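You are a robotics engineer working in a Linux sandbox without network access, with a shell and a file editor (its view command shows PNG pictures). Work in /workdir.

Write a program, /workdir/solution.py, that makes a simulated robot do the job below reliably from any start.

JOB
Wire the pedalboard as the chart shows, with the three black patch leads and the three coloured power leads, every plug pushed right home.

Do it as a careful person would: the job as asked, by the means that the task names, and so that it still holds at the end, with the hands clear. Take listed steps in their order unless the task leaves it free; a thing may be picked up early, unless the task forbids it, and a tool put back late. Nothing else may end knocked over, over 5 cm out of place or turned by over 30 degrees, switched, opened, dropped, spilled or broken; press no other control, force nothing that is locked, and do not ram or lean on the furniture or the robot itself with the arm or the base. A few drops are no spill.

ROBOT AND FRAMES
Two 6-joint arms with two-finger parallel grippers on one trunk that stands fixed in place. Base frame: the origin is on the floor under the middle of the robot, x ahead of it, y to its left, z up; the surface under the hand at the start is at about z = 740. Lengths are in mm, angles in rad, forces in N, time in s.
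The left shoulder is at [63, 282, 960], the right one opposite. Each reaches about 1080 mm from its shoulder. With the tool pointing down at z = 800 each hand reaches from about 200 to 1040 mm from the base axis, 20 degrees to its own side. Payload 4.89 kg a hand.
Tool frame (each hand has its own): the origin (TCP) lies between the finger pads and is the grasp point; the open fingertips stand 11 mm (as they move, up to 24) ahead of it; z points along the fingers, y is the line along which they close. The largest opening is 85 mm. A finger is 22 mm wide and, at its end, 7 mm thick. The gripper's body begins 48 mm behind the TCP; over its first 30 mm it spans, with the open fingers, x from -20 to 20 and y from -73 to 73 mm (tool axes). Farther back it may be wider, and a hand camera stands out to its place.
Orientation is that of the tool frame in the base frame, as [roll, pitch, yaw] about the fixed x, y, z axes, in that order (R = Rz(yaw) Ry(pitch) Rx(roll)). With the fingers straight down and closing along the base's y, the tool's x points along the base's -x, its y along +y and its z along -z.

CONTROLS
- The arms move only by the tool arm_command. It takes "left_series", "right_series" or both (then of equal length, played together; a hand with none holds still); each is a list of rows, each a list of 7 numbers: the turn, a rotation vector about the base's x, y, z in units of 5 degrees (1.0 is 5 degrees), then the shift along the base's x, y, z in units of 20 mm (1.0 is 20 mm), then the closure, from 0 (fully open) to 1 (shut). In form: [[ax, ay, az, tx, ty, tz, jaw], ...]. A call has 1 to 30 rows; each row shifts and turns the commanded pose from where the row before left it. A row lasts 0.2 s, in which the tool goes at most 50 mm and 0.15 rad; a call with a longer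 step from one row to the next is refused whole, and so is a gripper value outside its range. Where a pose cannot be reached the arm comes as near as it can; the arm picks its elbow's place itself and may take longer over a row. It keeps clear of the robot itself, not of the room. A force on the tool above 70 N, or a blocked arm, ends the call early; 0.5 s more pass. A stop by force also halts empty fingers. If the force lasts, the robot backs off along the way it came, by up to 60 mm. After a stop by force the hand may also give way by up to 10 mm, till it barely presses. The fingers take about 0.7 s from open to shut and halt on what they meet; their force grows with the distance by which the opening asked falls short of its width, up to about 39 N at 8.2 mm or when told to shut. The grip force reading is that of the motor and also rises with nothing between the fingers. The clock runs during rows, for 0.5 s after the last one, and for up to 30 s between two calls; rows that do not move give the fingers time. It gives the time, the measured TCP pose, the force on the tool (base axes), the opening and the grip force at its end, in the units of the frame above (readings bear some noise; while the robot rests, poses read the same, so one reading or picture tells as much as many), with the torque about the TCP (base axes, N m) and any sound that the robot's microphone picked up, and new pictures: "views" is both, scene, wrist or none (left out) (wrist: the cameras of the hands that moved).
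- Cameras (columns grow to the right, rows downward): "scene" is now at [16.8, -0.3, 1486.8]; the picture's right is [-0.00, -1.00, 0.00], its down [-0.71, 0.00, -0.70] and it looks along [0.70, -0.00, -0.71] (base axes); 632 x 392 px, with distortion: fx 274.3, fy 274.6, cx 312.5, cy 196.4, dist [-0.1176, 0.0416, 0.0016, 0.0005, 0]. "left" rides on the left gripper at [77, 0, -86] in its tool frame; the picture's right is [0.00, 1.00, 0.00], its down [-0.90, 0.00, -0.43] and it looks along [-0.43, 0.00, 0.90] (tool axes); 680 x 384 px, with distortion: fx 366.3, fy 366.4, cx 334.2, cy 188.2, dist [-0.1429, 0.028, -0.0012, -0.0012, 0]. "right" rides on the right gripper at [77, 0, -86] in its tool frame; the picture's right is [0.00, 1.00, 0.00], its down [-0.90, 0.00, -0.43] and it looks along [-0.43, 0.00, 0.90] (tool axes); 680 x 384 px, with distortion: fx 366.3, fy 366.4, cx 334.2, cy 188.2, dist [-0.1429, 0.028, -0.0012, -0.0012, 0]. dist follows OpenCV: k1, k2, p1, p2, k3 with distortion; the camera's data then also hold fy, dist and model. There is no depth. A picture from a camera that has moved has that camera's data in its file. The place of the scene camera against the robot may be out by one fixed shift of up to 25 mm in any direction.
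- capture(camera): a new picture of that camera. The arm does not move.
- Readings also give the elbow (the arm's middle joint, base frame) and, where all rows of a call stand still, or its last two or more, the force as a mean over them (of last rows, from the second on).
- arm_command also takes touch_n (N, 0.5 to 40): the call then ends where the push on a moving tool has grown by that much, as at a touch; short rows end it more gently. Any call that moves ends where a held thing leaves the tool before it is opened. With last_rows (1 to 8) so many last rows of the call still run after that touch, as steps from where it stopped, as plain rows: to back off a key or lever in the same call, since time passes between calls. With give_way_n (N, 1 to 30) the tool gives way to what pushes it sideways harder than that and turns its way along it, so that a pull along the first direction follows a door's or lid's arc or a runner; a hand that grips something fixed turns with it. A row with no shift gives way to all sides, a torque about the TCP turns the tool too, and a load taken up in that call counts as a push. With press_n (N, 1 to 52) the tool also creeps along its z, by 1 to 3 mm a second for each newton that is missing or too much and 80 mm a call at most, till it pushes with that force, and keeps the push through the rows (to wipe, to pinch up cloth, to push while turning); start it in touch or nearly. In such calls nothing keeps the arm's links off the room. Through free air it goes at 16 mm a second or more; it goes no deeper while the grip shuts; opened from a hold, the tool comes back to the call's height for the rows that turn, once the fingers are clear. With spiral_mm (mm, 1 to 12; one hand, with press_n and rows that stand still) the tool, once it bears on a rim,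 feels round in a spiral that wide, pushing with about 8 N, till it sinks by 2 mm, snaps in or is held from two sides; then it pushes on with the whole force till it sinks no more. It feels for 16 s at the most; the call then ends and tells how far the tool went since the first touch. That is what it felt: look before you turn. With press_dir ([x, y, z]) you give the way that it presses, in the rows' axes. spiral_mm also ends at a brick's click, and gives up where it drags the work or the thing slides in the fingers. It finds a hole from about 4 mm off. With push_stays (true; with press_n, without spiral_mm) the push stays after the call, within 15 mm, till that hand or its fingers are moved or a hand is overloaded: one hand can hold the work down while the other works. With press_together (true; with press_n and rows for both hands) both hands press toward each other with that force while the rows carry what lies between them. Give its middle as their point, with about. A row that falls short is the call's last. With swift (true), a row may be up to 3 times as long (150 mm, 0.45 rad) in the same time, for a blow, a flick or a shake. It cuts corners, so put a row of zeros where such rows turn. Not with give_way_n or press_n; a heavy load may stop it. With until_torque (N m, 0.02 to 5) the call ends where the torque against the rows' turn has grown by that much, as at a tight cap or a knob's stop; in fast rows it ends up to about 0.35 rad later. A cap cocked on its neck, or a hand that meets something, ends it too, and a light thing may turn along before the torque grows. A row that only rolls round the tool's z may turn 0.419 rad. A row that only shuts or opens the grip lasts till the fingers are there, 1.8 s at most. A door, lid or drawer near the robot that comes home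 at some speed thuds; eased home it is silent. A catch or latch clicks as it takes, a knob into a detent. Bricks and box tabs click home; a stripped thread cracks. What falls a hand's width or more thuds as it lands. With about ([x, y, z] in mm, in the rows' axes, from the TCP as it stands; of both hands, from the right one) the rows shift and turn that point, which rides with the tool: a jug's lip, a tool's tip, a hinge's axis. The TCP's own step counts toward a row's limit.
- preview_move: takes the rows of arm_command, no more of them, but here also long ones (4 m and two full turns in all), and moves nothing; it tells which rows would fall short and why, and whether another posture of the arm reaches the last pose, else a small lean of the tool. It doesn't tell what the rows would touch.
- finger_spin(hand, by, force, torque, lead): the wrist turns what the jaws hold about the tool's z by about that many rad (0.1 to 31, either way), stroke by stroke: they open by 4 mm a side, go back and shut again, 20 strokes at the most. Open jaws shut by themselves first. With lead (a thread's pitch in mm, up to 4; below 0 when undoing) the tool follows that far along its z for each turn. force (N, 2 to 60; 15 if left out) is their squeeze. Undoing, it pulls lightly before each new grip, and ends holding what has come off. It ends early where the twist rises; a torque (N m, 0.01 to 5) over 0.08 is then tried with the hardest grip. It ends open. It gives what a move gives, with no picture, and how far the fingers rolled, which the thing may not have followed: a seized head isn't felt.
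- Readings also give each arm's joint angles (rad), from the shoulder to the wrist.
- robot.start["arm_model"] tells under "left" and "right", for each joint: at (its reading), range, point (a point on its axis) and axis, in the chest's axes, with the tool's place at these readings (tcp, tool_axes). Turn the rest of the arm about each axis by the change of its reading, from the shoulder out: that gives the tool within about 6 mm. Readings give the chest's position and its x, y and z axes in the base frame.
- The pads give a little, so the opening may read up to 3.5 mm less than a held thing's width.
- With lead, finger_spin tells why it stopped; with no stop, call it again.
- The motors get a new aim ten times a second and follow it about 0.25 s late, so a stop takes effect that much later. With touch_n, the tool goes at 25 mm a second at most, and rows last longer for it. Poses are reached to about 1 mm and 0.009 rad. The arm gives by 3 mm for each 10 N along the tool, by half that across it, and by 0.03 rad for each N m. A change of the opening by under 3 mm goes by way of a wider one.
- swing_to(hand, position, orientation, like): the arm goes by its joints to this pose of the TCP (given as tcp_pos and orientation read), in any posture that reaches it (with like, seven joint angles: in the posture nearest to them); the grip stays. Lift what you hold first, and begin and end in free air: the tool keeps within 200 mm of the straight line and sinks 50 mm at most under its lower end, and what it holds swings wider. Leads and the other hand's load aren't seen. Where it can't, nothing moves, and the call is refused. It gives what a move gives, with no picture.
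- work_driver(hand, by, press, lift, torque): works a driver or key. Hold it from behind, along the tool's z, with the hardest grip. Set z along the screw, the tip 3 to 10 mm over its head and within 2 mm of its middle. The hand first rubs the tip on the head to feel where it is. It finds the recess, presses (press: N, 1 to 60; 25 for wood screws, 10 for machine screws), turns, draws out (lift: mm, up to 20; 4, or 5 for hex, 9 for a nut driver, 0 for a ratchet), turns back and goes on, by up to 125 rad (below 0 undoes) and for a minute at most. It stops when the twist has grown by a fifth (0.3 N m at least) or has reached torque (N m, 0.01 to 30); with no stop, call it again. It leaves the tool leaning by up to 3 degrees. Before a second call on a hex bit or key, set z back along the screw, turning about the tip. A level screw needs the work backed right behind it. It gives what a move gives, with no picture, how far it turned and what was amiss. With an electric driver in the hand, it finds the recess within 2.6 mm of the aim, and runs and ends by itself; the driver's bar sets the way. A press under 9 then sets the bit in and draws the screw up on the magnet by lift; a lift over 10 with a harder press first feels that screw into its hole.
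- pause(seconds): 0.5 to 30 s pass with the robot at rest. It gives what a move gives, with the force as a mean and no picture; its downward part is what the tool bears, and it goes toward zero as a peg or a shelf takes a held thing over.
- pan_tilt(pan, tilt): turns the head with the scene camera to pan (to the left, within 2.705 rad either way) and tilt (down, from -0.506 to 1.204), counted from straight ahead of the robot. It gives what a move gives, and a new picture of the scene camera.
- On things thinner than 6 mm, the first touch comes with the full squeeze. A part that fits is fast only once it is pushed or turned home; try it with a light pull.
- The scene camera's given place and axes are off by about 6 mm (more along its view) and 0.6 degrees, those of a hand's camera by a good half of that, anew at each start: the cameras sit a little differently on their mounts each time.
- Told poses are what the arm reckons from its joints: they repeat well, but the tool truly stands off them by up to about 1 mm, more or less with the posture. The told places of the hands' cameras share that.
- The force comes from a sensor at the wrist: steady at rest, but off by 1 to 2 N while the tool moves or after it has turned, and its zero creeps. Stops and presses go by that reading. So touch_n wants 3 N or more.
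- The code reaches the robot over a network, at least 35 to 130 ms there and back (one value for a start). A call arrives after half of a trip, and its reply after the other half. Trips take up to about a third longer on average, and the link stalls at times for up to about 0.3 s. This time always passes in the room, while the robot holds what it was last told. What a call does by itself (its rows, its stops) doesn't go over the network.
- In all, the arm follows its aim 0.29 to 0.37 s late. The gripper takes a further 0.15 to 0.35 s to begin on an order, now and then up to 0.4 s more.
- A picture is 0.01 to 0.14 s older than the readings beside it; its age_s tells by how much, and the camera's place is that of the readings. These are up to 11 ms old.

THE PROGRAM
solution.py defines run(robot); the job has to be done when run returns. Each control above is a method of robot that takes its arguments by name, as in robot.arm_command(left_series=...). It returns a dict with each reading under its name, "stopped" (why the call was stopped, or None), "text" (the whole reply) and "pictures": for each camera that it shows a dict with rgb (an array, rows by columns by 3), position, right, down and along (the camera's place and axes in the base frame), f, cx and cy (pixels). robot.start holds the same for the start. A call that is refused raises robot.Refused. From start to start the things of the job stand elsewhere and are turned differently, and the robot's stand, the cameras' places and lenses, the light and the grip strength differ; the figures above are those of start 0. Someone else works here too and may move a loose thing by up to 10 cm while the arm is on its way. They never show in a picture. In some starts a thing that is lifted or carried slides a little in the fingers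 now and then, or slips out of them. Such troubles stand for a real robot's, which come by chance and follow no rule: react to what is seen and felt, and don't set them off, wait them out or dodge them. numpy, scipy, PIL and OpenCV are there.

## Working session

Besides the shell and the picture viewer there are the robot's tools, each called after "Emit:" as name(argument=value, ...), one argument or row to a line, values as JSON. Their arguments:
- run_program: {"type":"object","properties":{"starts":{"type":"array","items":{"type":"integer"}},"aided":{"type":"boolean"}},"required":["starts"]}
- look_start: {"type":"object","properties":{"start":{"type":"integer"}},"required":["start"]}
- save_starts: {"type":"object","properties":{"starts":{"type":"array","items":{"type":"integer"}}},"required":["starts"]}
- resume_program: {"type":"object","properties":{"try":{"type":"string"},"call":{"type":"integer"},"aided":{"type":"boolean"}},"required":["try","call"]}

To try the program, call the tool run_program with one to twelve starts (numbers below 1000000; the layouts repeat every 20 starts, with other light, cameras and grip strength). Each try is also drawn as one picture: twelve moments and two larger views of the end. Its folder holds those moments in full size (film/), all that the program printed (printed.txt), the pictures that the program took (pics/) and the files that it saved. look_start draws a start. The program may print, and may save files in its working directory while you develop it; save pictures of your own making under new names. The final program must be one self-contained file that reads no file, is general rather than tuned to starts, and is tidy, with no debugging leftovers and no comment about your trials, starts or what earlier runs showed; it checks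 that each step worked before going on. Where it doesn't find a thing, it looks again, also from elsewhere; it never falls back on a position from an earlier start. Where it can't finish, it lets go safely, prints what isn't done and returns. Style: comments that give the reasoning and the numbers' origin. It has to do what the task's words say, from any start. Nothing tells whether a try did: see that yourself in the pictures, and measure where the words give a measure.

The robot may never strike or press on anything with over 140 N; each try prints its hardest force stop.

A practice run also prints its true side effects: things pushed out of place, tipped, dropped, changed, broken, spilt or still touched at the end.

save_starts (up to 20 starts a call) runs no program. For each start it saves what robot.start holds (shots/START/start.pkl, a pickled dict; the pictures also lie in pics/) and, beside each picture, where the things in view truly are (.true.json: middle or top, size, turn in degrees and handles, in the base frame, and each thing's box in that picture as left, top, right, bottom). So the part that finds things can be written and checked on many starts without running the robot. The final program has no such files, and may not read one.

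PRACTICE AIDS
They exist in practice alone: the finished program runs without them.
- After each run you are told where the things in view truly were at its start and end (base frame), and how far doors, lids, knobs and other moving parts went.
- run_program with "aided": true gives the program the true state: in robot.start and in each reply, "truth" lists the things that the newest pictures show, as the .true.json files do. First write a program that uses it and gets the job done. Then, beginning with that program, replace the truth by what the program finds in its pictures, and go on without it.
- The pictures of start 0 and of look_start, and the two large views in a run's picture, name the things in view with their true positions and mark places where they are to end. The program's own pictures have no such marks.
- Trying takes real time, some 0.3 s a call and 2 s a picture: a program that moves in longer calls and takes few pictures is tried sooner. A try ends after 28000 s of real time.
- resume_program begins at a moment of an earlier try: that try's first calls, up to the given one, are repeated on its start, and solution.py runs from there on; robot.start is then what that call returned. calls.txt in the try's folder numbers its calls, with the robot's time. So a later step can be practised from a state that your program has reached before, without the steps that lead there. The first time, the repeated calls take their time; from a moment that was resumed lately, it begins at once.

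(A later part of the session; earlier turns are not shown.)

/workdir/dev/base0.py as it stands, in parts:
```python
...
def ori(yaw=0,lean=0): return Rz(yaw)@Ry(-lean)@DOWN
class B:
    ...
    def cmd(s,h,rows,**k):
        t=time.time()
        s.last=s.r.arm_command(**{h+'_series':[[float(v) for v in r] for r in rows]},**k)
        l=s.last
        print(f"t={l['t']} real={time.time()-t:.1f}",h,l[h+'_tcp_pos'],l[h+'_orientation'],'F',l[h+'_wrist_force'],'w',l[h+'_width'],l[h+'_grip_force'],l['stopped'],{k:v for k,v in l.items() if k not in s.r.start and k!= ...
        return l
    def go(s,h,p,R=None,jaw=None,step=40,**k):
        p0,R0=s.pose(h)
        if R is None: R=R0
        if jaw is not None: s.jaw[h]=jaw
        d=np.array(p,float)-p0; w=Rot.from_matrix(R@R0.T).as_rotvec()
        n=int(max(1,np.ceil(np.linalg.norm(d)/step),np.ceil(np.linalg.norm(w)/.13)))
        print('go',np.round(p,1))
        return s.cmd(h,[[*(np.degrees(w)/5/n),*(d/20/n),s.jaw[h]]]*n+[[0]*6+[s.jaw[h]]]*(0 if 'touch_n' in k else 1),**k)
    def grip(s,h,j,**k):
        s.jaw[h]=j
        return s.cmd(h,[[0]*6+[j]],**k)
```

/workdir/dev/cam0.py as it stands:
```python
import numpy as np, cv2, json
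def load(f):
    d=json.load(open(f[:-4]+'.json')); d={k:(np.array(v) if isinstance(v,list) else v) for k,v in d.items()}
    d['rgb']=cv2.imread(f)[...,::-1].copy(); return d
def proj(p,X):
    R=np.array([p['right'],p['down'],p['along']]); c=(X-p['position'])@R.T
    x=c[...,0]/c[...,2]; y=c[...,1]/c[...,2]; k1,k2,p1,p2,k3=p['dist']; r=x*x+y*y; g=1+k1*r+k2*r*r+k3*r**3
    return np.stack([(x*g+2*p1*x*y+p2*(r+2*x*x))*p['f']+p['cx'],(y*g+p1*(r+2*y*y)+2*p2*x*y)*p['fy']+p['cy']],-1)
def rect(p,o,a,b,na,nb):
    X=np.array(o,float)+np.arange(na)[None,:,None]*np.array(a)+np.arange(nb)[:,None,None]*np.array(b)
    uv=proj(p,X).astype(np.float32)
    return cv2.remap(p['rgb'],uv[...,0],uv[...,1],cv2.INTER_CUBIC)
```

View /workdir/v/a.png

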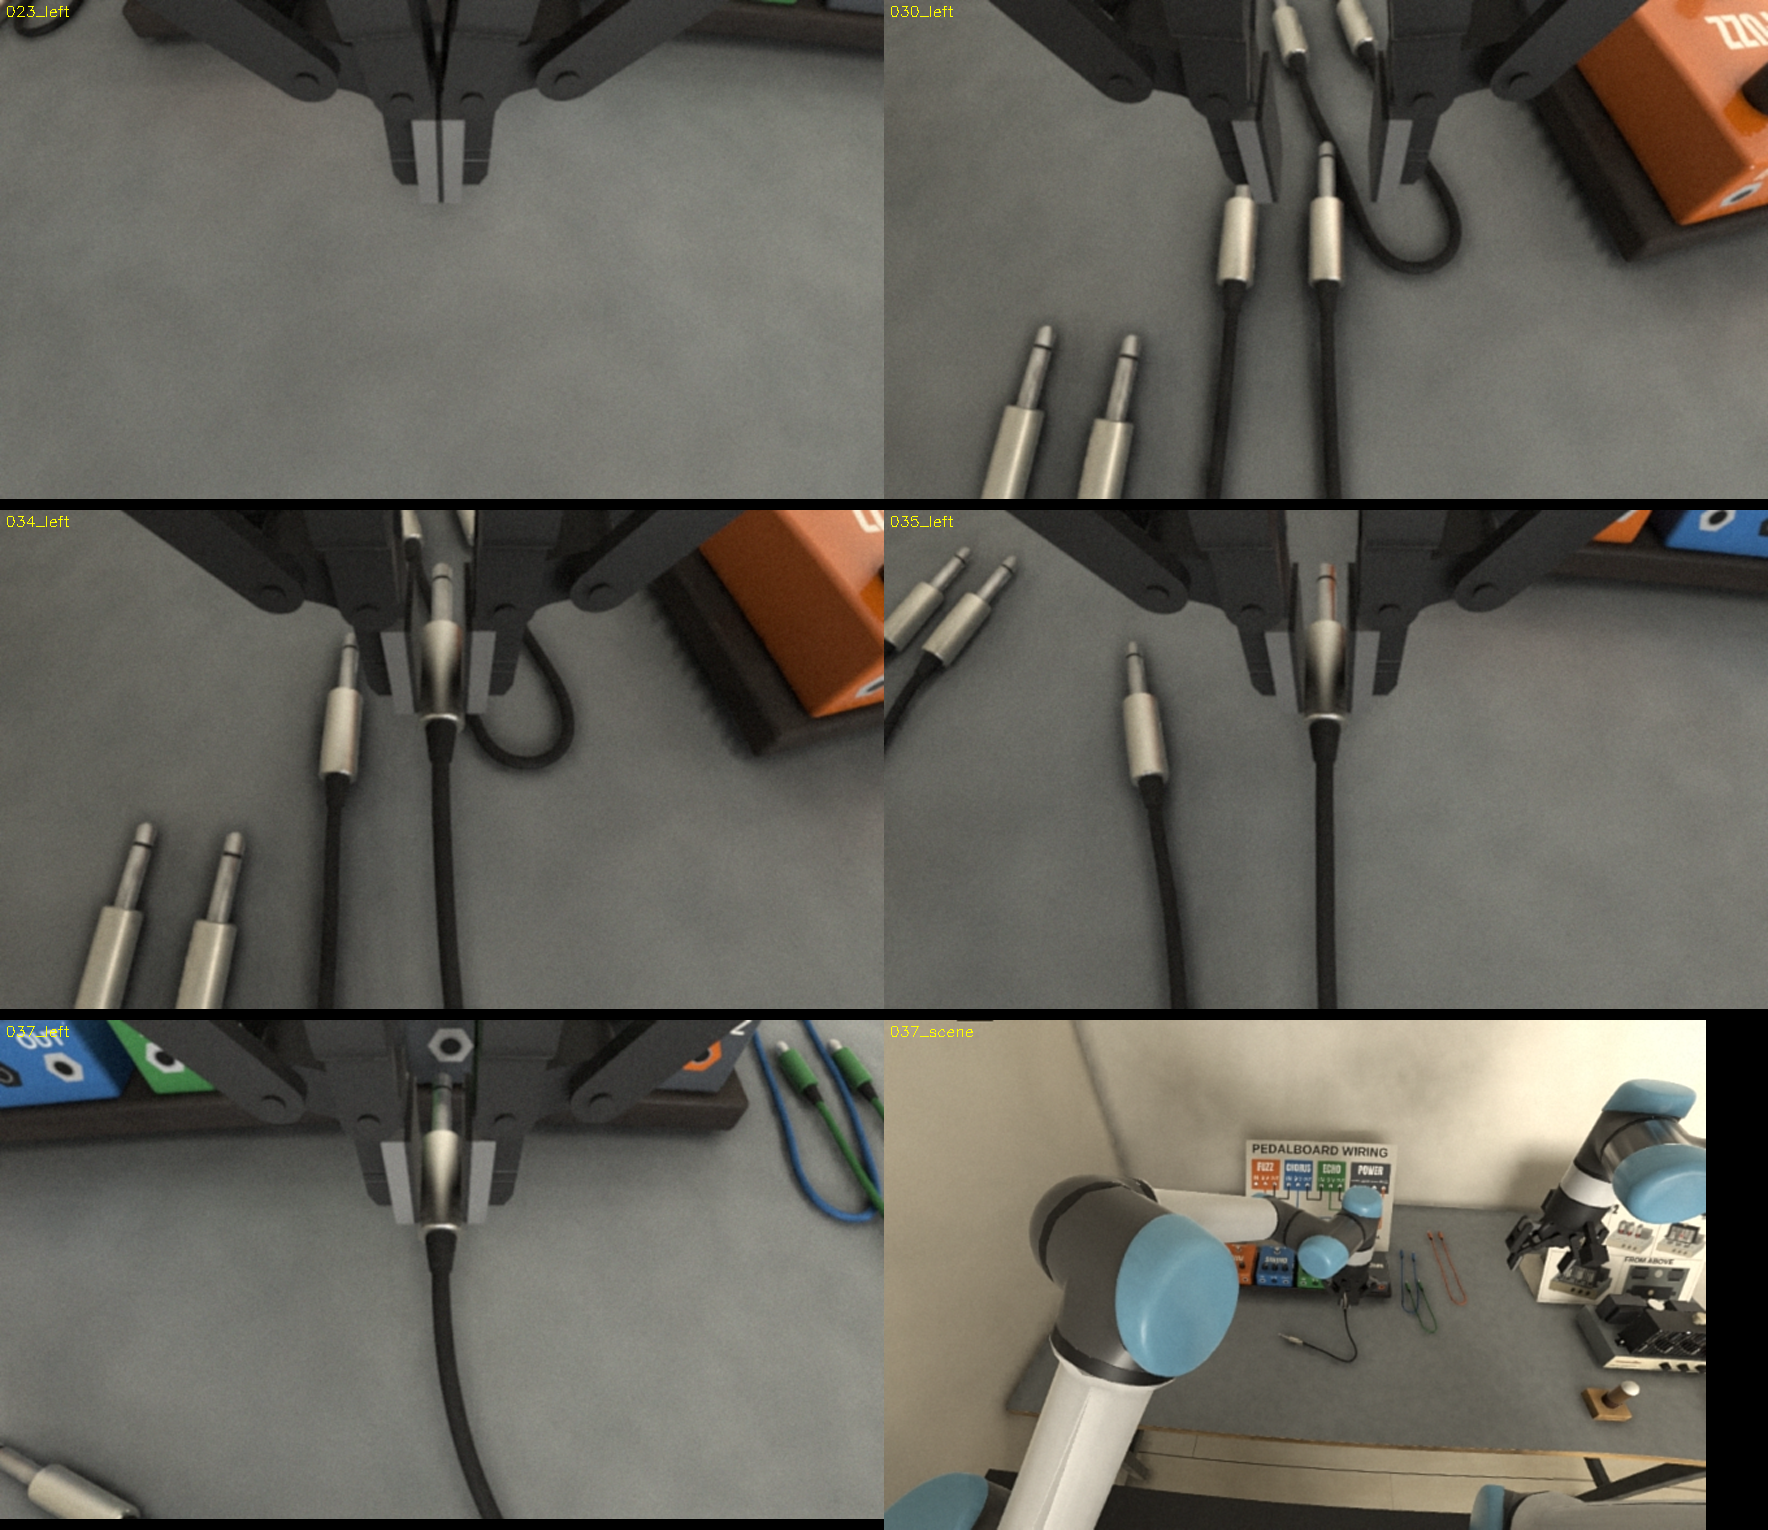

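```bash
cd /workdir; cat > dev/m2.py <<'EOF'
import sys,glob; sys.path.insert(0,'dev')
from cam0 import *
from scipy.optimize import least_squares
from scipy.spatial.transform import Rotation as Rot
np.set_printoptions(precision=2,suppress=True,linewidth=150)
fs=[f'runs/004_start1/pics/{i:03d}_left.png' for i in (3,5,6,7,9,10,12,13)]+[f'runs/003_start1/pics/{i:03d}_left.png' for i in (4,6,7,8,9,11,12,13)]
ps=[load(f) for f in fs]
Y=np.array([0,30,60,105,135,165,210,240,270,317,349,379,409.])
x=np.r_[np.array([[669-y*.005,224-y,784] for y in Y]).ravel(),.45,-1.1,-7.9,0,0,0]
def fix(p,c):
    p=dict(p); R=np.array([p['right'],p['down'],p['along']])
    p['position']=p['position']+c[:3]@R
    p['right'],p['down'],p['along']=Rot.from_rotvec(c[3:]).as_matrix()@R
    return p
g=np.arange(-24,25)*.25; r=np.hypot(g[None],g[:,None])
def tmpl(i):
    if i in(1,4,7): t=((r>3)&(r<4))*1.
    elif i>9: t=(r>3.1)*1.
    else: t=(r>3.5)*1.
    return cv2.GaussianBlur(t.astype(np.float32),(0,0),1.8)
for it in range(3):
    obs=[];rows=[]
    for k,p0 in enumerate(ps):
        p=fix(p0,x[39:]); row=[]
        for i in range(13):
            S=x[3*i:3*i+3]; uv=proj(p,S)
            im=rect(p,S+[0,12,12],[0,-.25,0],[0,0,-.25],97,97)
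            if not(25<uv[0]<655 and 15<uv[1]<370): row.append(im*0);continue
            m=cv2.matchTemplate(im.astype(np.float32).mean(2)[8:-8,8:-8],tmpl(i),cv2.TM_CCOEFF_NORMED,mask=(r<6).astype(np.float32))
            m=np.nan_to_num(m); _,sc,_,(a,b)=cv2.minMaxLoc(m[1:-1,1:-1]);a+=1;b+=1
            if sc>.8:
                da=.5*(m[b,a-1]-m[b,a+1])/(m[b,a-1]+m[b,a+1]-2*sc); db=.5*(m[b-1,a]-m[b+1,a])/(m[b-1,a]+m[b+1,a]-2*sc)
                obs.append((k,i,proj(p,S+[0,-(a+da-16)*.25,-(b+db-16)*.25])))
                cv2.putText(im,f'{sc:.2f}',(0,10),0,.35,(255,255,0))
            row.append(im)
        rows.append(np.hstack(row))
    def res(x):
        q=[fix(p,x[39:]) for p in ps]
        return np.concatenate([proj(q[k],x[3*i:3*i+3])-uv for k,i,uv in obs])
    s=least_squares(res,x,loss='soft_l1',f_scale=.5); x=s.x
    print(len(obs),s.fun.std(),np.median(abs(s.fun)),x[39:42],np.degrees(x[42:]))
print(x[:39].reshape(13,3).T, np.diff(x[1:39:3])); print(np.sqrt(np.diag(np.linalg.inv(s.jac.T@s.jac)))[-9:]*.4)
for k in range(len(ps)): print(k,np.mean([s.fun[2*j:2*j+2] for j,o in enumerate(obs) if o[0]==k],0),end=' ')
cv2.imwrite('v/a.png',np.vstack(rows[:9])[...,::-1])
EOF
python3 dev/m2.py
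```

```text
121 0.22314965943743653 0.11561363936527869 [-2.53 -0.46 -7.5 ] [-0.11 -0.1  -0.12]
121 0.22129236422019058 0.11706024933879178 [-2.53 -0.46 -7.5 ] [-0.11 -0.1  -0.12]
121 0.2218368888967534 0.11662939342893708 [-2.52 -0.47 -7.5 ] [-0.11 -0.1  -0.12]
[[ 669.21  669.12  669.    668.79  668.62  668.41  668.15  668.    667.82  667.49  667.56  667.38  667.28]
 [ 221.03  191.09  161.07  116.05   86.03   55.98   10.99  -19.02  -49.04  -95.97 -128.03 -158.   -188.06]
 [ 783.7   783.66  783.57  783.57  783.66  783.68  783.7   783.73  783.74  783.89  783.82  783.89  783.88]] [-29.95 -30.02 -45.02 -30.03 -30.05 -44.99 -30.01 -30.02 -46.93 -32.06 -29.98 -30.06]
[0.22 0.16 0.17 0.14 0.22 0.09 0.   0.   0.  ]
0 [-0.07 -0.14] 1 [0.06 0.01] 2 [-0.13  0.22] 3 [-0.22 -0.04] 4 [-0.09  0.17] 5 [0.25 0.11] 6 [0.31 0.  ] 7 [ 0.11 -0.04] 8 [-0.04  0.19] 9 [-0.25 -0.63] 10 [-0.03 -0.02] 11 [-0.18 -0.07] 12 [ 0.45 -0.3 ] 13 [0.04 0.18] 14 [0.03 0.03] 15 [-0.07  0.16] 
```

View /workdir/v/a.png

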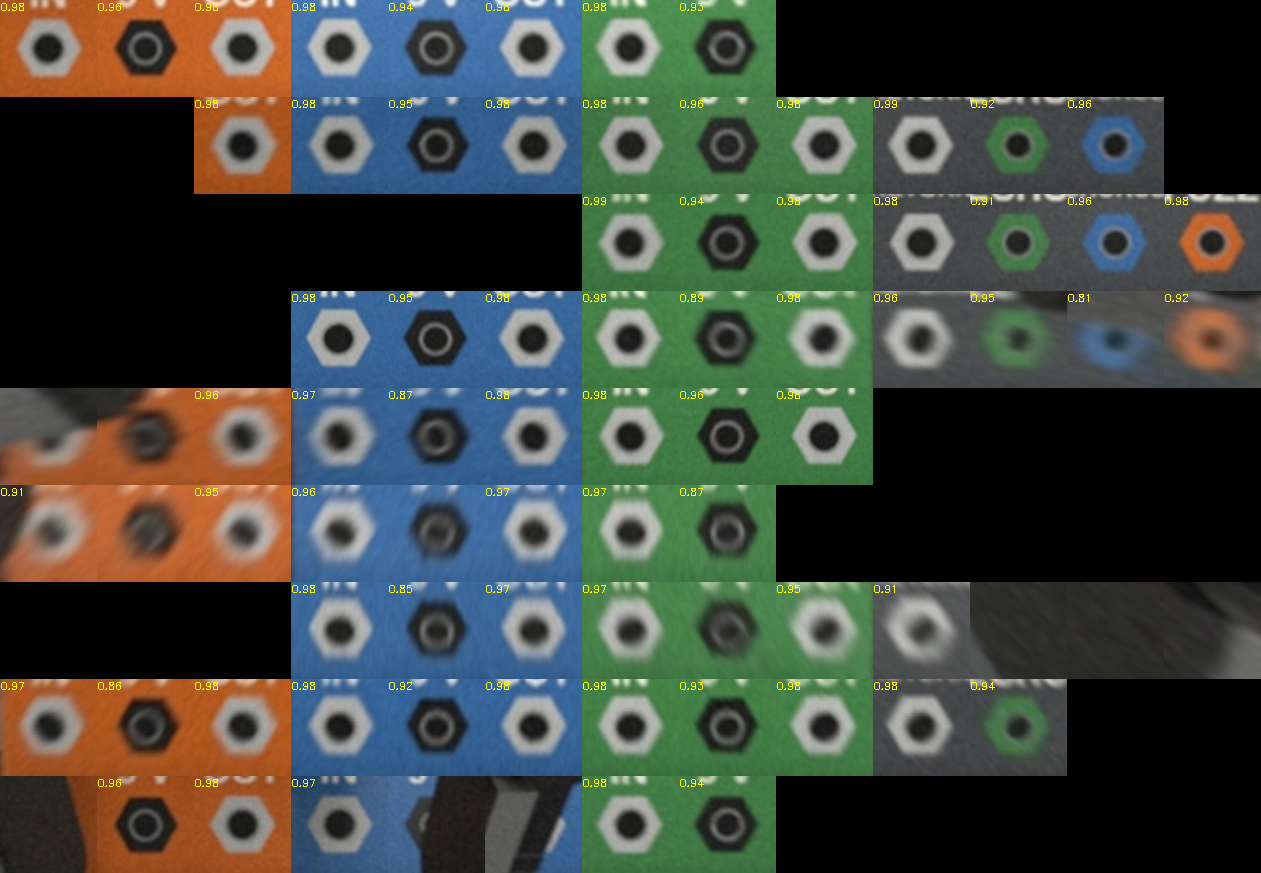

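```bash
cd /workdir; python3 - <<'EOF'
s=open('dev/base0.py').read()
s=s.replace("l['stopped'],{k:v for k,v in l.items() if k not in s.r.start and k!='truth'})","l[h+'_torque'],(l['stopped'] or '')[:70],{k:v for k,v in l.items() if k not in BASE and k!='truth' and 'allow' not in k and 'stopped' not in k and not(k.endswith('mean force') and not k.startswith(h))})")
s=s.replace("print('go',np.round(p,1))","pass")
s+='''
BASE={'stopped','text','t','pictures','chest position','chest axes','head pan, tilt'}|{h+'_'+k for h in('left','right') for k in ('tcp_pos','orientation','wrist_force','torque','width','grip_force','joint angles','elbow')}
def tr(r,n,near=None):
    print('   ',[(t['centre'],t.get('yaw'),t.get('tilt')) for t in r.get('truth',[]) if (n in t['name'] or 'pedal' in t['name']) and (near is None or np.linalg.norm(np.array(t['centre'])-near)<250)])
D=np.radians
'''
open('dev/base0.py','w').write(s)
EOF
cat dev/base0.py > solution.py; cat >> solution.py <<'EOF'
def run(robot):
    b=B(robot); b.jaw['left']=1; h='left'; N=np.array([620,-96,780])
    for dy,dz in ((0,0),(1,0),(0,1),(0,-1),(2,0),(0,2),(0,-2),(0,3)):
        print('off',dy,dz)
        b.go(h,[612,-96+dy,806.7+dz],ori(),step=10)
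        r=b.go(h,[628,-96+dy,806.7+dz],ori(),step=2,touch_n=5)
    b.go(h,[612,-96,806.7],ori(),step=10)
    for x in (625,632,638,641,644,646,648,650,652,654):
        r=b.go(h,[x,-96,806.7],ori(),step=2)
    r=b.grip(h,1,views='wrist'); tr(r,'patch plug',N)
    r=b.cmd(h,[[0]*6+[1]]*8,press_n=25,press_dir=[1,0,0],views='wrist'); tr(r,'patch plug',N)
    r=b.go(h,[647,-96,806.7],ori(),step=2)
    r=b.go(h,[646,-96,806.7],ori(),step=2)
    r=b.grip(h,.75,views='wrist'); tr(r,'patch plug',N)
    r=b.go(h,[646,-96,850],ori(),step=10,views='both'); tr(r,'patch plug',N)
EOF
```

```text
(no output)
```

Emit:
resume_program(
  try="runs/004_start1",
  call=29,
  aided=true,
)

```text
start 1: the program ran to its end; ended at 116 s after 33 calls; force stops 0; side effects: none; picture: runs/005_start1/film.png
truly, at the start (base frame, mm): black patch lead middle [737.0, 331.0, 744.0]; patch plug middle [829.0, 352.0, 746.0], turned -91.0 degrees; patch plug middle [829.0, 318.0, 746.0], turned -91.0 degrees; black patch lead middle [627.0, 398.0, 744.0]; patch plug middle [721.0, 392.0, 746.0], turned -104.0 degrees; patch plug middle [713.0, 359.0, 746.0], turned -104.0 degrees; black patch lead middle [567.0, 495.0, 744.0]; patch plug middle [660.0, 481.0, 746.0], turned -109.0 degrees; patch plug middle [649.0, 449.0, 746.0], turned -108.0 degrees; green power lead middle [625.0, -300.0, 744.0]; green power plug middle [709.0, -270.0, 745.0], turned -83.0 degrees; green power plug middle [715.0, -305.0, 745.0], turned -82.0 degrees; blue power lead middle [715.0, -275.0, 742.0]; blue power plug middle [836.0, -270.0, 745.0], turned -96.0 degrees; orange power lead middle [782.0, -397.0, 742.0]; pedalboard middle [728.0, 16.0, 779.0], turned -90.0 degrees
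truly, at the end (base frame, mm): black patch lead middle [545.0, -86.0, 757.0]; patch plug middle [527.0, 28.0, 747.0], turned -2.0 degrees; patch plug middle [660.0, -96.0, 783.0], turned -90.0 degrees; green power lead middle [625.0, -300.0, 744.0]; green power plug middle [709.0, -270.0, 745.0], turned -83.0 degrees; green power plug middle [715.0, -305.0, 745.0], turned -82.0 degrees; blue power lead middle [715.0, -275.0, 742.0]; blue power plug middle [836.0, -270.0, 745.0], turned -96.0 degrees; blue power plug middle [828.0, -303.0, 745.0], turned -95.0 degrees; orange power lead middle [782.0, -397.0, 742.0]; orange power plug middle [929.0, -372.0, 745.0], turned -87.0 degrees; orange power plug middle [931.0, -406.0, 745.0], turned -87.0 degrees; pedalboard middle [728.0, 16.0, 779.0], turned -90.0 degrees; wiring chart middle [940.0, -19.0, 873.0], turned -89.0 degrees; burnt valve middle [390.0, -660.0, 796.0], turned -65.0 degrees; valve stand middle [390.0, -660.0, 752.0], turned -90.0 degrees
6] w 12.9 24.5 [0.05, -0.3, 0.04]  {}
t=94.1 real=2.3 left [630.1, -96.0, 806.4] [-3.138, -0.003, -3.138] F [-5.8, 2.1, 4.8] w 12.6 25.6 [0.12, -0.18, 0.13]  {}
t=95.8 real=3.3 left [637.1, -95.6, 806.6] [-3.142, -0.012, 3.14] F [-10.6, 2.5, 3.7] w 12.6 25.0 [0.09, -0.11, 0.09]  {}
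t=97.1 real=1.7 left [638.6, -95.8, 806.4] [3.136, -0.01, -3.141] F [-15.4, 3.9, 4.5] w 12.6 25.0 [0.04, 0.25, 0.12]  {}
t=98.7 real=2.5 left [645.0, -96.3, 806.5] [3.138, 0.0, -3.142] F [-13.7, 6.2, 4.3] w 12.6 24.6 [0.16, 0.29, 0.18]  {}
t=99.8 real=1.6 left [645.4, -95.9, 806.5] [-3.135, 0.003, -3.14] F [-13.4, 3.9, 3.7] w 12.6 25.4 [0.14, 0.31, 0.08]  {}
t=101.1 real=2.5 left [648.0, -95.9, 806.6] [3.14, 0.004, 3.14] F [-14.0, 5.9, 4.7] w 12.6 24.9 [0.17, 0.28, 0.17]  {'heard': 'snap'}
t=102.5 real=2.0 left [648.6, -95.8, 806.7] [3.14, -0.004, -3.141] F [-16.5, 6.3, 5.5] w 12.6 25.0 [0.21, 0.28, 0.15]  {}
t=103.8 real=2.6 left [656.5, -96.4, 812.7] [-3.136, 0.012, 3.141] F [-8.1, 4.8, 13.9] w 0.0 15.1 [0.21, 0.03, 0.03]  {}
t=105.5 real=3.1 left [656.3, -96.5, 812.4] [-3.138, 0.018, -3.141] F [-4.8, 4.3, 23.9] w 0.0 15.3 [0.21, -0.18, 0.0]  {}
t=106.4 real=2.8 left [656.3, -96.5, 812.4] [-3.138, 0.018, -3.141] F [-4.7, 4.1, 23.5] w 0.0 15.3 [0.23, -0.17, -0.02]  {'left_mean force': [-4.83, 4.12, 23.51]}
    [([527.0, 28.0, 747.0], -2.0, 90), ([661.0, -96.0, 782.0], -89.0, 92), ([728.0, 16.0, 779.0], -90.0, 0)]
t=108.8 real=5.7 left [656.8, -96.6, 812.6] [3.14, 0.0, 3.14] F [-27.4, 9.7, 28.4] w 0.0 15.1 [0.24, 0.11, 0.03]  {'left_mean force': [-22.21, 7.57, 27.78]}
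    [([527.0, 28.0, 747.0], -2.0, 90), ([661.0, -96.0, 782.0], -89.0, 92), ([728.0, 16.0, 779.0], -90.0, 0)]
t=110.9 real=3.5 left [656.2, -96.3, 812.2] [-3.135, 0.025, -3.142] F [-0.7, 2.6, 32.1] w 0.0 14.8 [0.24, -0.32, 0.02]  {}
t=113.0 real=3.9 left [653.7, -96.2, 811.8] [-3.137, 0.026, -3.142] F [17.0, 3.7, 38.2] w 0.0 15.5 [0.17, -0.74, 0.01]  {}
t=114.4 real=3.9 left [650.1, -90.8, 800.5] [3.134, 0.005, -3.133] F [8.7, 14.0, 20.8] w 30.7 14.3 [0.26, -0.41, 0.19]  {'left_mean force': [11.07, 9.02, 28.9]}
    [([527.0, 28.0, 747.0], -2.0, 90), ([660.0, -96.0, 782.0], -89.0, 92), ([728.0, 16.0, 779.0], -90.0, 0)]
t=115.6 real=3.3 left [644.1, -96.7, 807.4] [3.136, -0.012, -3.136] F [0.3, -0.5, -0.3] w 21.1 0.0 [0.06, -0.01, -0.01] stopped in row 4 (left hand): the held thing left the tool; the comman {}
    [([527.0, 28.0, 747.0], -2.0, 90), ([660.0, -96.0, 783.0], -90.0, 91), ([728.0, 16.0, 779.0], -90.0, 0)]
```

```bash
cd /workdir; R=$(ls -d runs/* | tail -1); echo $R; sed 's/left //; s/\[-\?3.1[^]]*\] //' $R/printed.txt | head -36
```

```text
runs/005_start1
off 0 0
t=60.8 real=1.7 [611.4, -95.7, 806.2] F [0.7, 0.0, -0.1] w 12.9 25.2 [0.02, 0.13, 0.02]  {}
t=63.4 real=3.7 [627.7, -95.4, 806.4] F [-1.2, 0.5, -2.1] w 12.9 24.9 [-0.04, 0.07, 0.0]  {}
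off 1 0
t=64.7 real=1.9 [612.8, -95.6, 807.7] F [0.2, 0.3, -0.3] w 12.9 24.6 [-0.02, 0.01, 0.0]  {}
t=67.0 real=4.7 [627.3, -95.2, 806.1] F [-1.1, -3.0, -1.6] w 12.9 25.4 [-0.14, 0.01, -0.13]  {}
off 0 1
t=68.3 real=2.0 [612.1, -95.3, 808.7] F [0.3, -0.9, -0.1] w 12.9 24.5 [0.12, 0.06, -0.02]  {}
t=70.7 real=3.5 [627.4, -96.0, 807.1] F [-2.0, 2.1, -2.6] w 12.9 24.9 [0.03, -0.07, 0.11]  {}
off 0 -1
t=72.0 real=2.9 [613.1, -96.4, 806.5] F [-0.5, -0.1, -0.4] w 12.9 24.5 [0.01, -0.1, 0.03]  {}
t=74.3 real=3.5 [628.0, -95.8, 806.5] F [-1.8, -0.2, 2.5] w 12.9 25.0 [-0.12, -0.08, -0.04]  {}
off 2 0
t=75.7 real=2.0 [612.1, -93.2, 805.6] F [-0.4, 0.6, -0.2] w 12.9 24.5 [-0.09, -0.04, -0.01]  {}
t=78.0 real=3.6 [628.0, -95.5, 806.8] F [-0.8, -2.3, -0.8] w 12.9 24.8 [-0.1, 0.1, -0.11]  {}
off 0 2
t=79.3 real=3.0 [612.0, -95.3, 808.4] F [0.3, -0.5, -1.0] w 12.9 25.1 [0.06, 0.02, 0.0]  {}
t=81.8 real=4.7 [628.2, -95.8, 807.8] F [-1.4, 0.8, -1.8] w 12.9 24.6 [-0.02, 0.13, 0.04]  {}
off 0 -2
t=83.2 real=2.2 [612.1, -96.1, 805.6] F [0.2, 0.0, -0.2] w 12.9 25.0 [0.0, 0.05, 0.0]  {}
t=85.0 real=3.4 [619.4, -96.1, 805.7] F [-1.1, 0.2, 1.0] w 12.9 24.9 [-0.03, -0.11, 0.02] stopped in row 7 (left hand): the force on the tool changed by as much {}
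off 0 3
t=86.2 real=1.7 [611.9, -96.2, 808.9] F [0.3, 0.6, -1.3] w 12.9 24.7 [-0.1, 0.03, 0.02]  {}
t=88.7 real=4.1 [628.0, -95.8, 809.5] F [-2.3, -0.6, -1.1] w 12.9 24.7 [0.01, -0.1, -0.03]  {}
t=90.0 real=3.2 [612.1, -96.3, 807.2] F [-0.1, -0.1, 0.3] w 12.9 24.4 [0.0, -0.04, -0.02]  {}
t=92.3 real=3.4 [624.6, -95.7, 807.8] F [-1.0, 0.4, 3.6] w 12.9 24.5 [0.05, -0.3, 0.04]  {}
t=94.1 real=2.3 [630.1, -96.0, 806.4] F [-5.8, 2.1, 4.8] w 12.6 25.6 [0.12, -0.18, 0.13]  {}
t=95.8 real=3.3 [637.1, -95.6, 806.6] F [-10.6, 2.5, 3.7] w 12.6 25.0 [0.09, -0.11, 0.09]  {}
t=97.1 real=1.7 [638.6, -95.8, 806.4] F [-15.4, 3.9, 4.5] w 12.6 25.0 [0.04, 0.25, 0.12]  {}
t=98.7 real=2.5 [645.0, -96.3, 806.5] F [-13.7, 6.2, 4.3] w 12.6 24.6 [0.16, 0.29, 0.18]  {}
t=99.8 real=1.6 [645.4, -95.9, 806.5] F [-13.4, 3.9, 3.7] w 12.6 25.4 [0.14, 0.31, 0.08]  {}
t=101.1 real=2.5 [648.0, -95.9, 806.6] F [-14.0, 5.9, 4.7] w 12.6 24.9 [0.17, 0.28, 0.17]  {'heard': 'snap'}
t=102.5 real=2.0 [648.6, -95.8, 806.7] F [-16.5, 6.3, 5.5] w 12.6 25.0 [0.21, 0.28, 0.15]  {}
t=103.8 real=2.6 [656.5, -96.4, 812.7] F [-8.1, 4.8, 13.9] w 0.0 15.1 [0.21, 0.03, 0.03]  {}
t=105.5 real=3.1 [656.3, -96.5, 812.4] F [-4.8, 4.3, 23.9] w 0.0 15.3 [0.21, -0.18, 0.0]  {}
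t=106.4 real=2.8 [656.3, -96.5, 812.4] F [-4.7, 4.1, 23.5] w 0.0 15.3 [0.23, -0.17, -0.02]  {'left_mean force': [-4.83, 4.12, 23.51]}
```

```bash
cd /workdir; mkdir -p src; cat > src/a_head.py <<'EOF'
"""Wire the pedalboard: three black patch leads and three coloured power leads.

The board is found with the head camera. Each hand camera is then calibrated on the row of
sockets. Plug after plug is found on the table, gripped from above, led low over the table to
its socket and pushed in level. Lengths are in mm, angles in rad, forces in N.
"""
from dataclasses import dataclass, replace

import cv2
import numpy as np
from scipy import ndimage
from scipy.optimize import least_squares, minimize
from scipy.spatial.transform import Rotation

DEG = np.pi / 180
UP = np.array([0.0, 0.0, 1.0])
TABLE_Z = 740.0                 # from the brief; each hand refines it for itself

# The board's frame: origin on the table under the middle of the socket faces, x into the
# board, y to the left. Its measures were taken from hand-camera pictures, to about 0.2 mm.
SOCKET_HEIGHT = 43.8
SOCKET_Y = {
    "FUZZ IN": 205, "FUZZ 9V": 175, "FUZZ OUT": 145,
    "CHORUS IN": 100, "CHORUS 9V": 70, "CHORUS OUT": 40,
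    "ECHO IN": -5, "ECHO 9V": -35, "ECHO OUT": -65,
    "RETURN": -112, "POWER ECHO": -144, "POWER CHORUS": -174, "POWER FUZZ": -204,
}
PEDAL_Y = {"orange": 175, "blue": 70, "green": -35}
PEDAL_HALF_WIDTH, PEDAL_DEPTH, PEDAL_FOOT, PEDAL_TOP = 45, 112, 24, 66
BOARD_FRONT, BOARD_BACK, BOARD_HALF_WIDTH = -4, 124, 235

# OpenCV hue (0 to 180) of each colour's paint and plastic, and how far a colour cast moves it.
HUES = {"orange": (10, 10), "green": (60, 24), "blue": (105, 14)}
EOF
cat > src/b_geom.py <<'EOF'


# ---------------------------------------------------------------- geometry

def turn(vector):
    return Rotation.from_rotvec(vector).as_matrix()


def heading(yaw):
    return np.array([np.cos(yaw), np.sin(yaw), 0.0])


def wrapped(angle):
    return (angle + np.pi) % (2 * np.pi) - np.pi


def tool_axes(yaw, lean=0.0):
    """Fingers down and closing across the heading yaw; lean swings their tips along it."""
    return turn(yaw * UP) @ turn([0.0, -lean, 0.0]) @ np.diag([-1.0, 1.0, -1.0])


def grid(*axes):
    return np.stack(np.meshgrid(*axes, indexing="ij"), -1)


@dataclass
class Frame:
    """A level frame: an origin and the heading of its x axis."""
    origin: np.ndarray
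    yaw: float

    def world(self, points):
        return np.asarray(points, float) @ turn(self.yaw * UP).T + self.origin

    def local(self, points):
        return (np.asarray(points, float) - self.origin) @ turn(self.yaw * UP)

    def moved(self, ahead, left, yaw=0.0):
        return Frame(self.world([ahead, left, 0.0]), self.yaw + yaw)


def socket_at(board, name):
    return board.world([0.0, SOCKET_Y[name], SOCKET_HEIGHT])


# ---------------------------------------------------------------- pictures

class View:
    """A picture with its camera. mount corrects the told camera: a shift and a turn in its axes."""

    def __init__(self, picture, mount=np.zeros(6)):
        self.picture = picture
        self.rgb = np.asarray(picture["rgb"])
        told = np.array([picture["right"], picture["down"], picture["along"]])
        self.position = picture["position"] + mount[:3] @ told
        self.axes = turn(mount[3:]) @ told

    def project(self, points):
        lens = self.picture
        k1, k2, p1, p2, k3 = lens["dist"]
        seen = (points - self.position) @ self.axes.T
        depth = np.maximum(seen[..., 2], 1.0)
        x, y = np.clip(seen[..., 0] / depth, -3, 3), np.clip(seen[..., 1] / depth, -3, 3)
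        r2 = x * x + y * y
        radial = np.maximum(1 + r2 * (k1 + r2 * (k2 + r2 * k3)), 0.7)   # never folds back
        u = x * radial + 2 * p1 * x * y + p2 * (r2 + 2 * x * x)
        v = y * radial + p1 * (r2 + 2 * y * y) + 2 * p2 * x * y
        return np.stack([u * lens["f"] + lens["cx"], v * lens["fy"] + lens["cy"]], -1)

    def cast(self, pixels, point, normal):
        """Where the rays of these pixels meet the plane through point."""
        lens = self.picture
        matrix = np.array([[lens["f"], 0, lens["cx"]], [0, lens["fy"], lens["cy"]], [0, 0, 1]])
        flat = cv2.undistortPoints(np.array(pixels, float).reshape(-1, 1, 2), matrix,
                                   np.array(lens["dist"], float)).reshape(-1, 2)
        rays = np.column_stack([flat, np.ones(len(flat))]) @ self.axes
        return self.position + rays * ((point - self.position) @ normal / (rays @ normal))[:, None]

    def sample(self, image, points):
        """image, laid out like the picture, read at a 2-D array of points; 0 outside it."""
        pixels = self.project(points).astype(np.float32)
        return cv2.remap(image.astype(np.float32), pixels, None, cv2.INTER_LINEAR)


def ramp(value, zero, one):
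    return np.clip((value - zero) / (one - zero), 0.0, 1.0)


def blurred(image, sigma):
    return cv2.GaussianBlur(np.asarray(image, np.float32), (0, 0), sigma)


def colour_maps(rgb):
    """How surely each pixel has each colour, from 0 to 1."""
    hue, saturation, _ = cv2.split(cv2.cvtColor(rgb.astype(np.float32), cv2.COLOR_RGB2HSV))
    # Dark pixels have a hue by noise alone, so the chroma must be a fair part of the mean grey.
    vivid = ramp(saturation, 0.2, 0.4) * ramp(np.ptp(rgb, axis=2) / np.median(rgb), 0.1, 0.25)
    return {name: vivid * ramp(abs((hue / 2 - middle + 90) % 180 - 90), spread + 4, spread)
            for name, (middle, spread) in HUES.items()}


def balanced(rgb):
    """The picture without its colour cast: most of it shows grey things."""
    smooth = blurred(rgb, 0.7) + 1
    cast = np.median((smooth / smooth.mean(2, keepdims=True)).reshape(-1, 3), axis=0)
    return smooth / cast


def peak(scores):
    """The best inner cell of a map: its value, and its (row, column) refined by parabolas."""
    inner = scores[1:-1, 1:-1]
    row, column = np.add(np.unravel_index(np.argmax(inner), inner.shape), 1)
    best = scores[row, column]

    def vertex(before, after):
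        return np.clip(0.5 * (before - after) / min(before + after - 2 * best, -1e-9), -1, 1)

    return best, np.array([row + vertex(scores[row - 1, column], scores[row + 1, column]),
                           column + vertex(scores[row, column - 1], scores[row, column + 1])])


def climb(score, steps):
    """Maximise score from zero on, with first steps of these sizes. Gives (argument, value)."""
    steps = np.asarray(steps, float)
    simplex = np.vstack([np.zeros(len(steps)), np.eye(len(steps))])
    result = minimize(lambda x: -score(x * steps), simplex[0], method="Nelder-Mead",
                      options={"initial_simplex": simplex, "xatol": 0.02, "fatol": 1e-4})
    return result.x * steps, -result.fun
EOF
cat > src/c_board.py <<'EOF'


# ---------------------------------------------------------------- finding the board

def pedal_points():
    """Points on one pedal's top and face, and points just outside its outline."""
    across = np.linspace(3 - PEDAL_HALF_WIDTH, PEDAL_HALF_WIDTH - 3, 11)
    along = np.linspace(3, PEDAL_DEPTH - 3, 12)
    beside = [-PEDAL_HALF_WIDTH - 20, PEDAL_HALF_WIDTH + 20]
    on = [grid(along, across, [PEDAL_TOP]), grid([0], across, [PEDAL_FOOT + 4, PEDAL_FOOT + 10])]
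    off = [grid([0], across, [PEDAL_FOOT - 6, PEDAL_FOOT - 14]), grid(along, beside, [PEDAL_TOP]),
           grid([PEDAL_DEPTH + 8], across, [PEDAL_TOP])]
    return [np.vstack([part.reshape(-1, 3) for part in parts]) for parts in (on, off)]


def find_board(view):
    """The board's frame from its three coloured pedals, as good as the camera's place, or None."""
    maps = colour_maps(balanced(view.rgb))
    blobs = {}
    for colour, sure in maps.items():
        mask = cv2.morphologyEx((sure > 0.5).astype(np.uint8), cv2.MORPH_CLOSE, np.ones((3, 3)))
        mask = cv2.morphologyEx(mask, cv2.MORPH_OPEN, np.ones((4, 4)))     # drops the leads
        _, _, stats, middles = cv2.connectedComponentsWithStats(mask)
        largest = 1 + np.argsort(-stats[1:, cv2.CC_STAT_AREA])[:5]
        if not len(largest):
            return None
        blobs[colour] = view.cast(middles[largest], (TABLE_Z + PEDAL_TOP) * UP, UP)
    maps = {colour: blurred(sure, 1.0) for colour, sure in maps.items()}
    on, off = pedal_points()

    def fit(board):
        shares = []
        for colour, y in PEDAL_Y.items():
            seen = view.sample(maps[colour], board.moved(0, y).world(np.vstack([on, off]))[None])[0]
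            shares.append(seen[:len(on)].mean() - seen[len(on):].mean())
        return np.mean(shares) + min(shares)

    found = []
    for orange in blobs["orange"]:
        for green in blobs["green"]:
            row = orange - green
            if abs(np.linalg.norm(row) - (PEDAL_Y["orange"] - PEDAL_Y["green"])) < 50:
                middle = Frame((orange + green) / 2 - PEDAL_TOP * UP, np.arctan2(-row[0], row[1]))
                guess = middle.moved(-PEDAL_DEPTH / 3, -PEDAL_Y["blue"])
                change, score = climb(lambda x: fit(guess.moved(*x)), [15, 10, 4 * DEG])
                found.append((score, guess.moved(*change)))
    # The chart shows the same three colours, but stands behind the board.
    good = [board for score, board in found if score > max(0.8, 0.85 * max(s for s, _ in found))]
    DBG('board', [(round(s, 2), b.origin.round()) for s, b in found])
    return min(good, key=lambda board: board.origin[0], default=None)


FACE_STEP = 0.25        # mm a cell, where a socket face is looked at square on


def socket_pattern(name):
    """The brightness round a socket's hole, out to the 6 mm that its nut surely covers."""
    side = np.arange(-6, 6.01, FACE_STEP)
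    radius = np.hypot(side[None], side[:, None])
    if name.endswith("9V"):
        bright = (radius > 3) & (radius < 4)        # a bright rim in a black nut
    else:
        bright = radius > (3.1 if name.startswith("POWER") else 3.5)
    return blurred(bright, 0.45 / FACE_STEP), (radius < 6).astype(np.float32)


def find_socket(view, board, name, within):
    """The middle of a socket's hole, in the plane of the faces, or None."""
    side = np.arange(-6 - within, 6.01 + within, FACE_STEP)
    points = board.world(grid([0.0], SOCKET_Y[name] + side, SOCKET_HEIGHT + side)[0])
    pattern, mask = socket_pattern(name)
    face = view.sample(view.rgb.mean(2), points)
    scores = cv2.matchTemplate(face, pattern, cv2.TM_CCOEFF_NORMED, mask=mask)
    best, cell = peak(np.where(abs(scores) <= 1, scores, 0))
    dy, dz = cell * FACE_STEP - within
    middle = board.world([0.0, SOCKET_Y[name] + dy, SOCKET_HEIGHT + dz])
    pixel = view.project(middle)
    whole = (pixel > 10).all() and (pixel < np.array(view.rgb.shape[1::-1]) - 10).all()
    return middle if best > 0.8 and whole else None      # free sockets match at 0.85 to 0.99


def fit_sockets(pictures, board, mount, free_mount):
    """Fit the board's frame, and the camera's mount if free_mount, to the sockets in pictures.

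    Gives (board, mount), or None where too few sockets agree.
    """
    for within in (12, 3):          # under half the sockets' pitch, then only the near matches
        sightings = []
        for index, picture in enumerate(pictures):
            view = View(picture, mount)
            for name in SOCKET_Y:
                middle = find_socket(view, board, name, within)
                if middle is not None:
                    sightings.append((index, name, view.project(middle)))
        if len(sightings) < 2 * len(pictures):
            return None

        def changed(x):
            frame = board.moved(*x[:3])
            if free_mount:
                return Frame(frame.origin + x[3] * UP, frame.yaw), mount + x[4:]
            return frame, mount

        def misses(x):
            frame, camera = changed(x)
            views = [View(picture, camera) for picture in pictures]
            return np.concatenate([views[index].project(socket_at(frame, name)) - pixel
                                   for index, name, pixel in sightings])

        result = least_squares(misses, np.zeros(10 if free_mount else 3), loss="soft_l1",
                               f_scale=0.5, x_scale="jac")
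        board, mount = changed(result.x)
    agree = np.linalg.norm(result.fun.reshape(-1, 2), axis=1) < 1.5
    DBG('sockets', len(agree), agree.mean().round(2), result.fun.std().round(2), board.origin.round(2), round(board.yaw / DEG, 2), mount[:3].round(2), (mount[3:] / DEG).round(2))
    return (board, mount) if agree.mean() > 0.7 else None
EOF
cat > dev/lib.py <<'EOF'
import glob,json,pickle,os,sys
_s=''.join(open(f).read() for f in sorted(glob.glob('/workdir/src/[a-y]_*.py')))
def DBG(*a): print(*a)
def SAVE(*a): pass
open('/tmp/_lib.py','w').write(_s)
exec(compile(_s,'/tmp/_lib.py','exec'))
np.set_printoptions(precision=2,suppress=True,linewidth=160)
def load(f):
    d=json.load(open(f[:-4]+'.json')); d={k:(np.array(v) if isinstance(v,list) else v) for k,v in d.items()}
    d['rgb']=cv2.imread(f)[...,::-1].copy(); return d
def tile(ims,cols,out):
    H=max(i.shape[0] for i in ims);W=max(i.shape[1] for i in ims)
    ims=[cv2.copyMakeBorder(np.clip(i,0,255).astype(np.uint8),0,H-i.shape[0]+2,0,W-i.shape[1]+2,0) for i in ims]
    while len(ims)%cols: ims.append(np.zeros_like(ims[0]))
    cv2.imwrite(out,np.vstack([np.hstack(ims[i:i+cols]) for i in range(0,len(ims),cols)])[...,::-1])
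EOF
cat > dev/t1.py <<'EOF'
from lib import *
ims=[]
for s in range(20):
    d=pickle.load(open(f'shots/{s}/start.pkl','rb'))
    v=View(d['pictures']['scene']); b=find_board(v)
    print(s,b.origin,round(b.yaw/DEG,1), 'robot in board',b.local([0,0,740]))
    im=v.sample(v.rgb,b.world(grid(np.arange(600,-600,-4.),np.arange(900,-900,-4.),[0])[:,:,0])).astype(np.uint8)
    im=(im*min(2,100/np.median(im))).clip(0,255).astype(np.uint8)
    for x in range(-400,600,200): cv2.line(im,(0,(600-x)//4),(450,(600-x)//4),(0,255,255) if x==0 else (0,130,130))
    for y in range(-800,900,200): cv2.line(im,((900-y)//4,0),((900-y)//4,300),(0,130,130))
    cv2.putText(im,str(s),(5,25),0,.8,(255,255,0),2)
    ims.append(im)
tile(ims,4,'v/a.png')
EOF
python3 dev/t1.py | sed 's/np.float..//g; s/array//g'
```

```text
board [((1.05), ([758., -15., 740.])), ((1.05), ([758., -15., 740.])), ((1.05), ([758., -16., 740.])), ((0.87), ([1156.,   49.,  740.]))]
0 [758.   -15.21 740.  ] -2.9 robot in board [-757.81  -23.08    0.  ]
board [((1.16), ([635.,  31., 740.])), ((1.16), ([635.,  31., 740.])), ((1.16), ([635.,  31., 740.]))]
1 [634.8   30.73 740.  ] 0.9 robot in board [-635.21  -20.56    0.  ]
board [((1.09), ([643., -30., 740.])), ((1.09), ([644., -30., 740.])), ((1.09), ([643., -29., 740.]))]
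2 [643.38 -29.36 740.  ] -8.4 robot in board [-640.75  -65.12    0.  ]
board [((1.27), ([797.,  15., 740.])), ((1.27), ([797.,  15., 740.])), ((0.95), ([1206.,   21.,  740.]))]
3 [796.91  14.88 740.  ] -3.3 robot in board [-794.73  -60.67    0.  ]
board [((1.23), ([704.,  38., 740.])), ((1.23), ([704.,  38., 740.])), ((1.23), ([705.,  38., 740.])), ((0.91), ([1093.,   64.,  740.])), ((0.91), ([1093.,   64.,  740.]))]
4 [704.28  38.2  740.  ] -0.7 robot in board [-703.76  -46.75    0.  ]
board [((1.1), ([663., -32., 740.])), ((1.1), ([663., -32., 740.])), ((1.1), ([663., -32., 740.])), ((0.87), ([1038., -107.,  740.]))]
5 [662.53 -31.61 740.  ] 2.4 robot in board [-660.66   58.94    0.  ]
board [((1.16), ([702.,  70., 740.])), ((1.16), ([702.,  70., 740.])), ((1.16), ([703.,  70., 740.])), ((0.86), ([1116.,  118.,  740.]))]
6 [702.3   69.85 740.  ] -2.0 robot in board [-699.45  -94.21    0.  ]
board [((1.23), ([783.,  43., 740.])), ((1.23), ([783.,  43., 740.])), ((1.23), ([783.,  43., 740.])), ((0.99), ([1194.,   51.,  740.]))]
7 [783.05  43.42 740.  ] -6.1 robot in board [-774.07 -125.94    0.  ]
board [((1.19), ([635.,  16., 740.])), ((1.19), ([635.,  16., 740.])), ((1.19), ([635.,  16., 740.])), ((0.92), ([1039.,   50.,  740.])), ((0.92), ([1039.,   50.,  740.]))]
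8 [634.63  15.73 740.  ] -8.6 robot in board [-625.08 -110.8     0.  ]
board [((1.15), ([618., -53., 740.])), ((1.15), ([618., -53., 740.])), ((1.15), ([618., -53., 740.])), ((0.89), ([1021.,  -67.,  740.])), ((0.89), ([1020.,  -67.,  740.]))]
9 [617.94 -52.86 740.  ] 8.4 robot in board [-603.52  142.88    0.  ]
board [((1.13), ([579., -40., 740.])), ((1.13), ([579., -40., 740.])), ((1.13), ([579., -40., 740.])), ((0.81), ([1009., -135.,  740.])), ((0.81), ([1009., -134.,  740.]))]
10 [578.84 -40.19 740.  ] 4.9 robot in board [-573.23   89.87    0.  ]
board [((1.23), ([686.,  13., 740.])), ((1.23), ([686.,  12., 740.])), ((1.23), ([686.,  12., 740.])), ((0.98), ([1086.,  171.,  740.]))]
11 [685.91  12.51 740.  ] 1.4 robot in board [-686.01    4.31    0.  ]
board [((1.14), ([737., -28., 740.])), ((1.14), ([737., -28., 740.])), ((1.14), ([737., -28., 740.])), ((0.89), ([1176., -103.,  740.]))]
12 [737.24 -28.41 740.  ] -1.7 robot in board [-737.77    6.17    0.  ]
board [((1.06), ([517.,  29., 740.])), ((1.06), ([517.,  29., 740.])), ((1.06), ([517.,  29., 740.])), ((0.98), ([905.,  21., 740.])), ((0.88), ([855.,  17., 740.]))]
13 [517.1   29.11 740.  ] 0.2 robot in board [-517.2   -27.29    0.  ]
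board [((1.13), ([759., -49., 740.])), ((1.13), ([759., -49., 740.])), ((1.13), ([759., -49., 740.])), ((0.9), ([1175.,  -58.,  740.])), ((0.9), ([1175.,  -57.,  740.]))]
14 [758.65 -49.18 740.  ] 11.5 robot in board [-733.57  199.61    0.  ]
board [((1.26), ([715., -38., 740.])), ((1.26), ([715., -38., 740.])), ((1.26), ([715., -38., 740.])), ((0.95), ([1152.,   78.,  740.]))]
15 [715.29 -37.94 740.  ] 7.1 robot in board [-705.19  125.61    0.  ]
board [((1.16), ([653., -37., 740.])), ((1.15), ([653., -36., 740.])), ((1.16), ([653., -37., 740.])), ((0.89), ([1089.,  -61.,  740.])), ((0.89), ([1089.,  -61.,  740.]))]
16 [653.16 -36.53 740.  ] 2.8 robot in board [-650.62   68.08    0.  ]
board [((1.25), ([679., -33., 740.])), ((1.25), ([679., -33., 740.])), ((1.25), ([679., -33., 740.])), ((1.01), ([1124.,   12.,  740.])), ((1.01), ([1124.,   12.,  740.]))]
17 [679.   -33.33 740.  ] 4.6 robot in board [-674.21   87.1     0.  ]
board [((1.04), ([587., -51., 740.])), ((1.04), ([587., -51., 740.])), ((1.04), ([587., -51., 740.])), ((1.04), ([587., -51., 740.])), ((0.8), ([1022.,   97.,  740.]))]
18 [586.79 -51.27 740.  ] 7.2 robot in board [-575.76  124.34    0.  ]
board [((1.18), ([700.,  35., 740.])), ((1.18), ([700.,  35., 740.])), ((1.18), ([700.,  35., 740.])), ((0.97), ([1094.,   19.,  740.])), ((0.97), ([1095.,   19.,  740.]))]
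19 [699.59  35.11 740.  ] 0.0 robot in board [-699.6   -34.96    0.  ]
```

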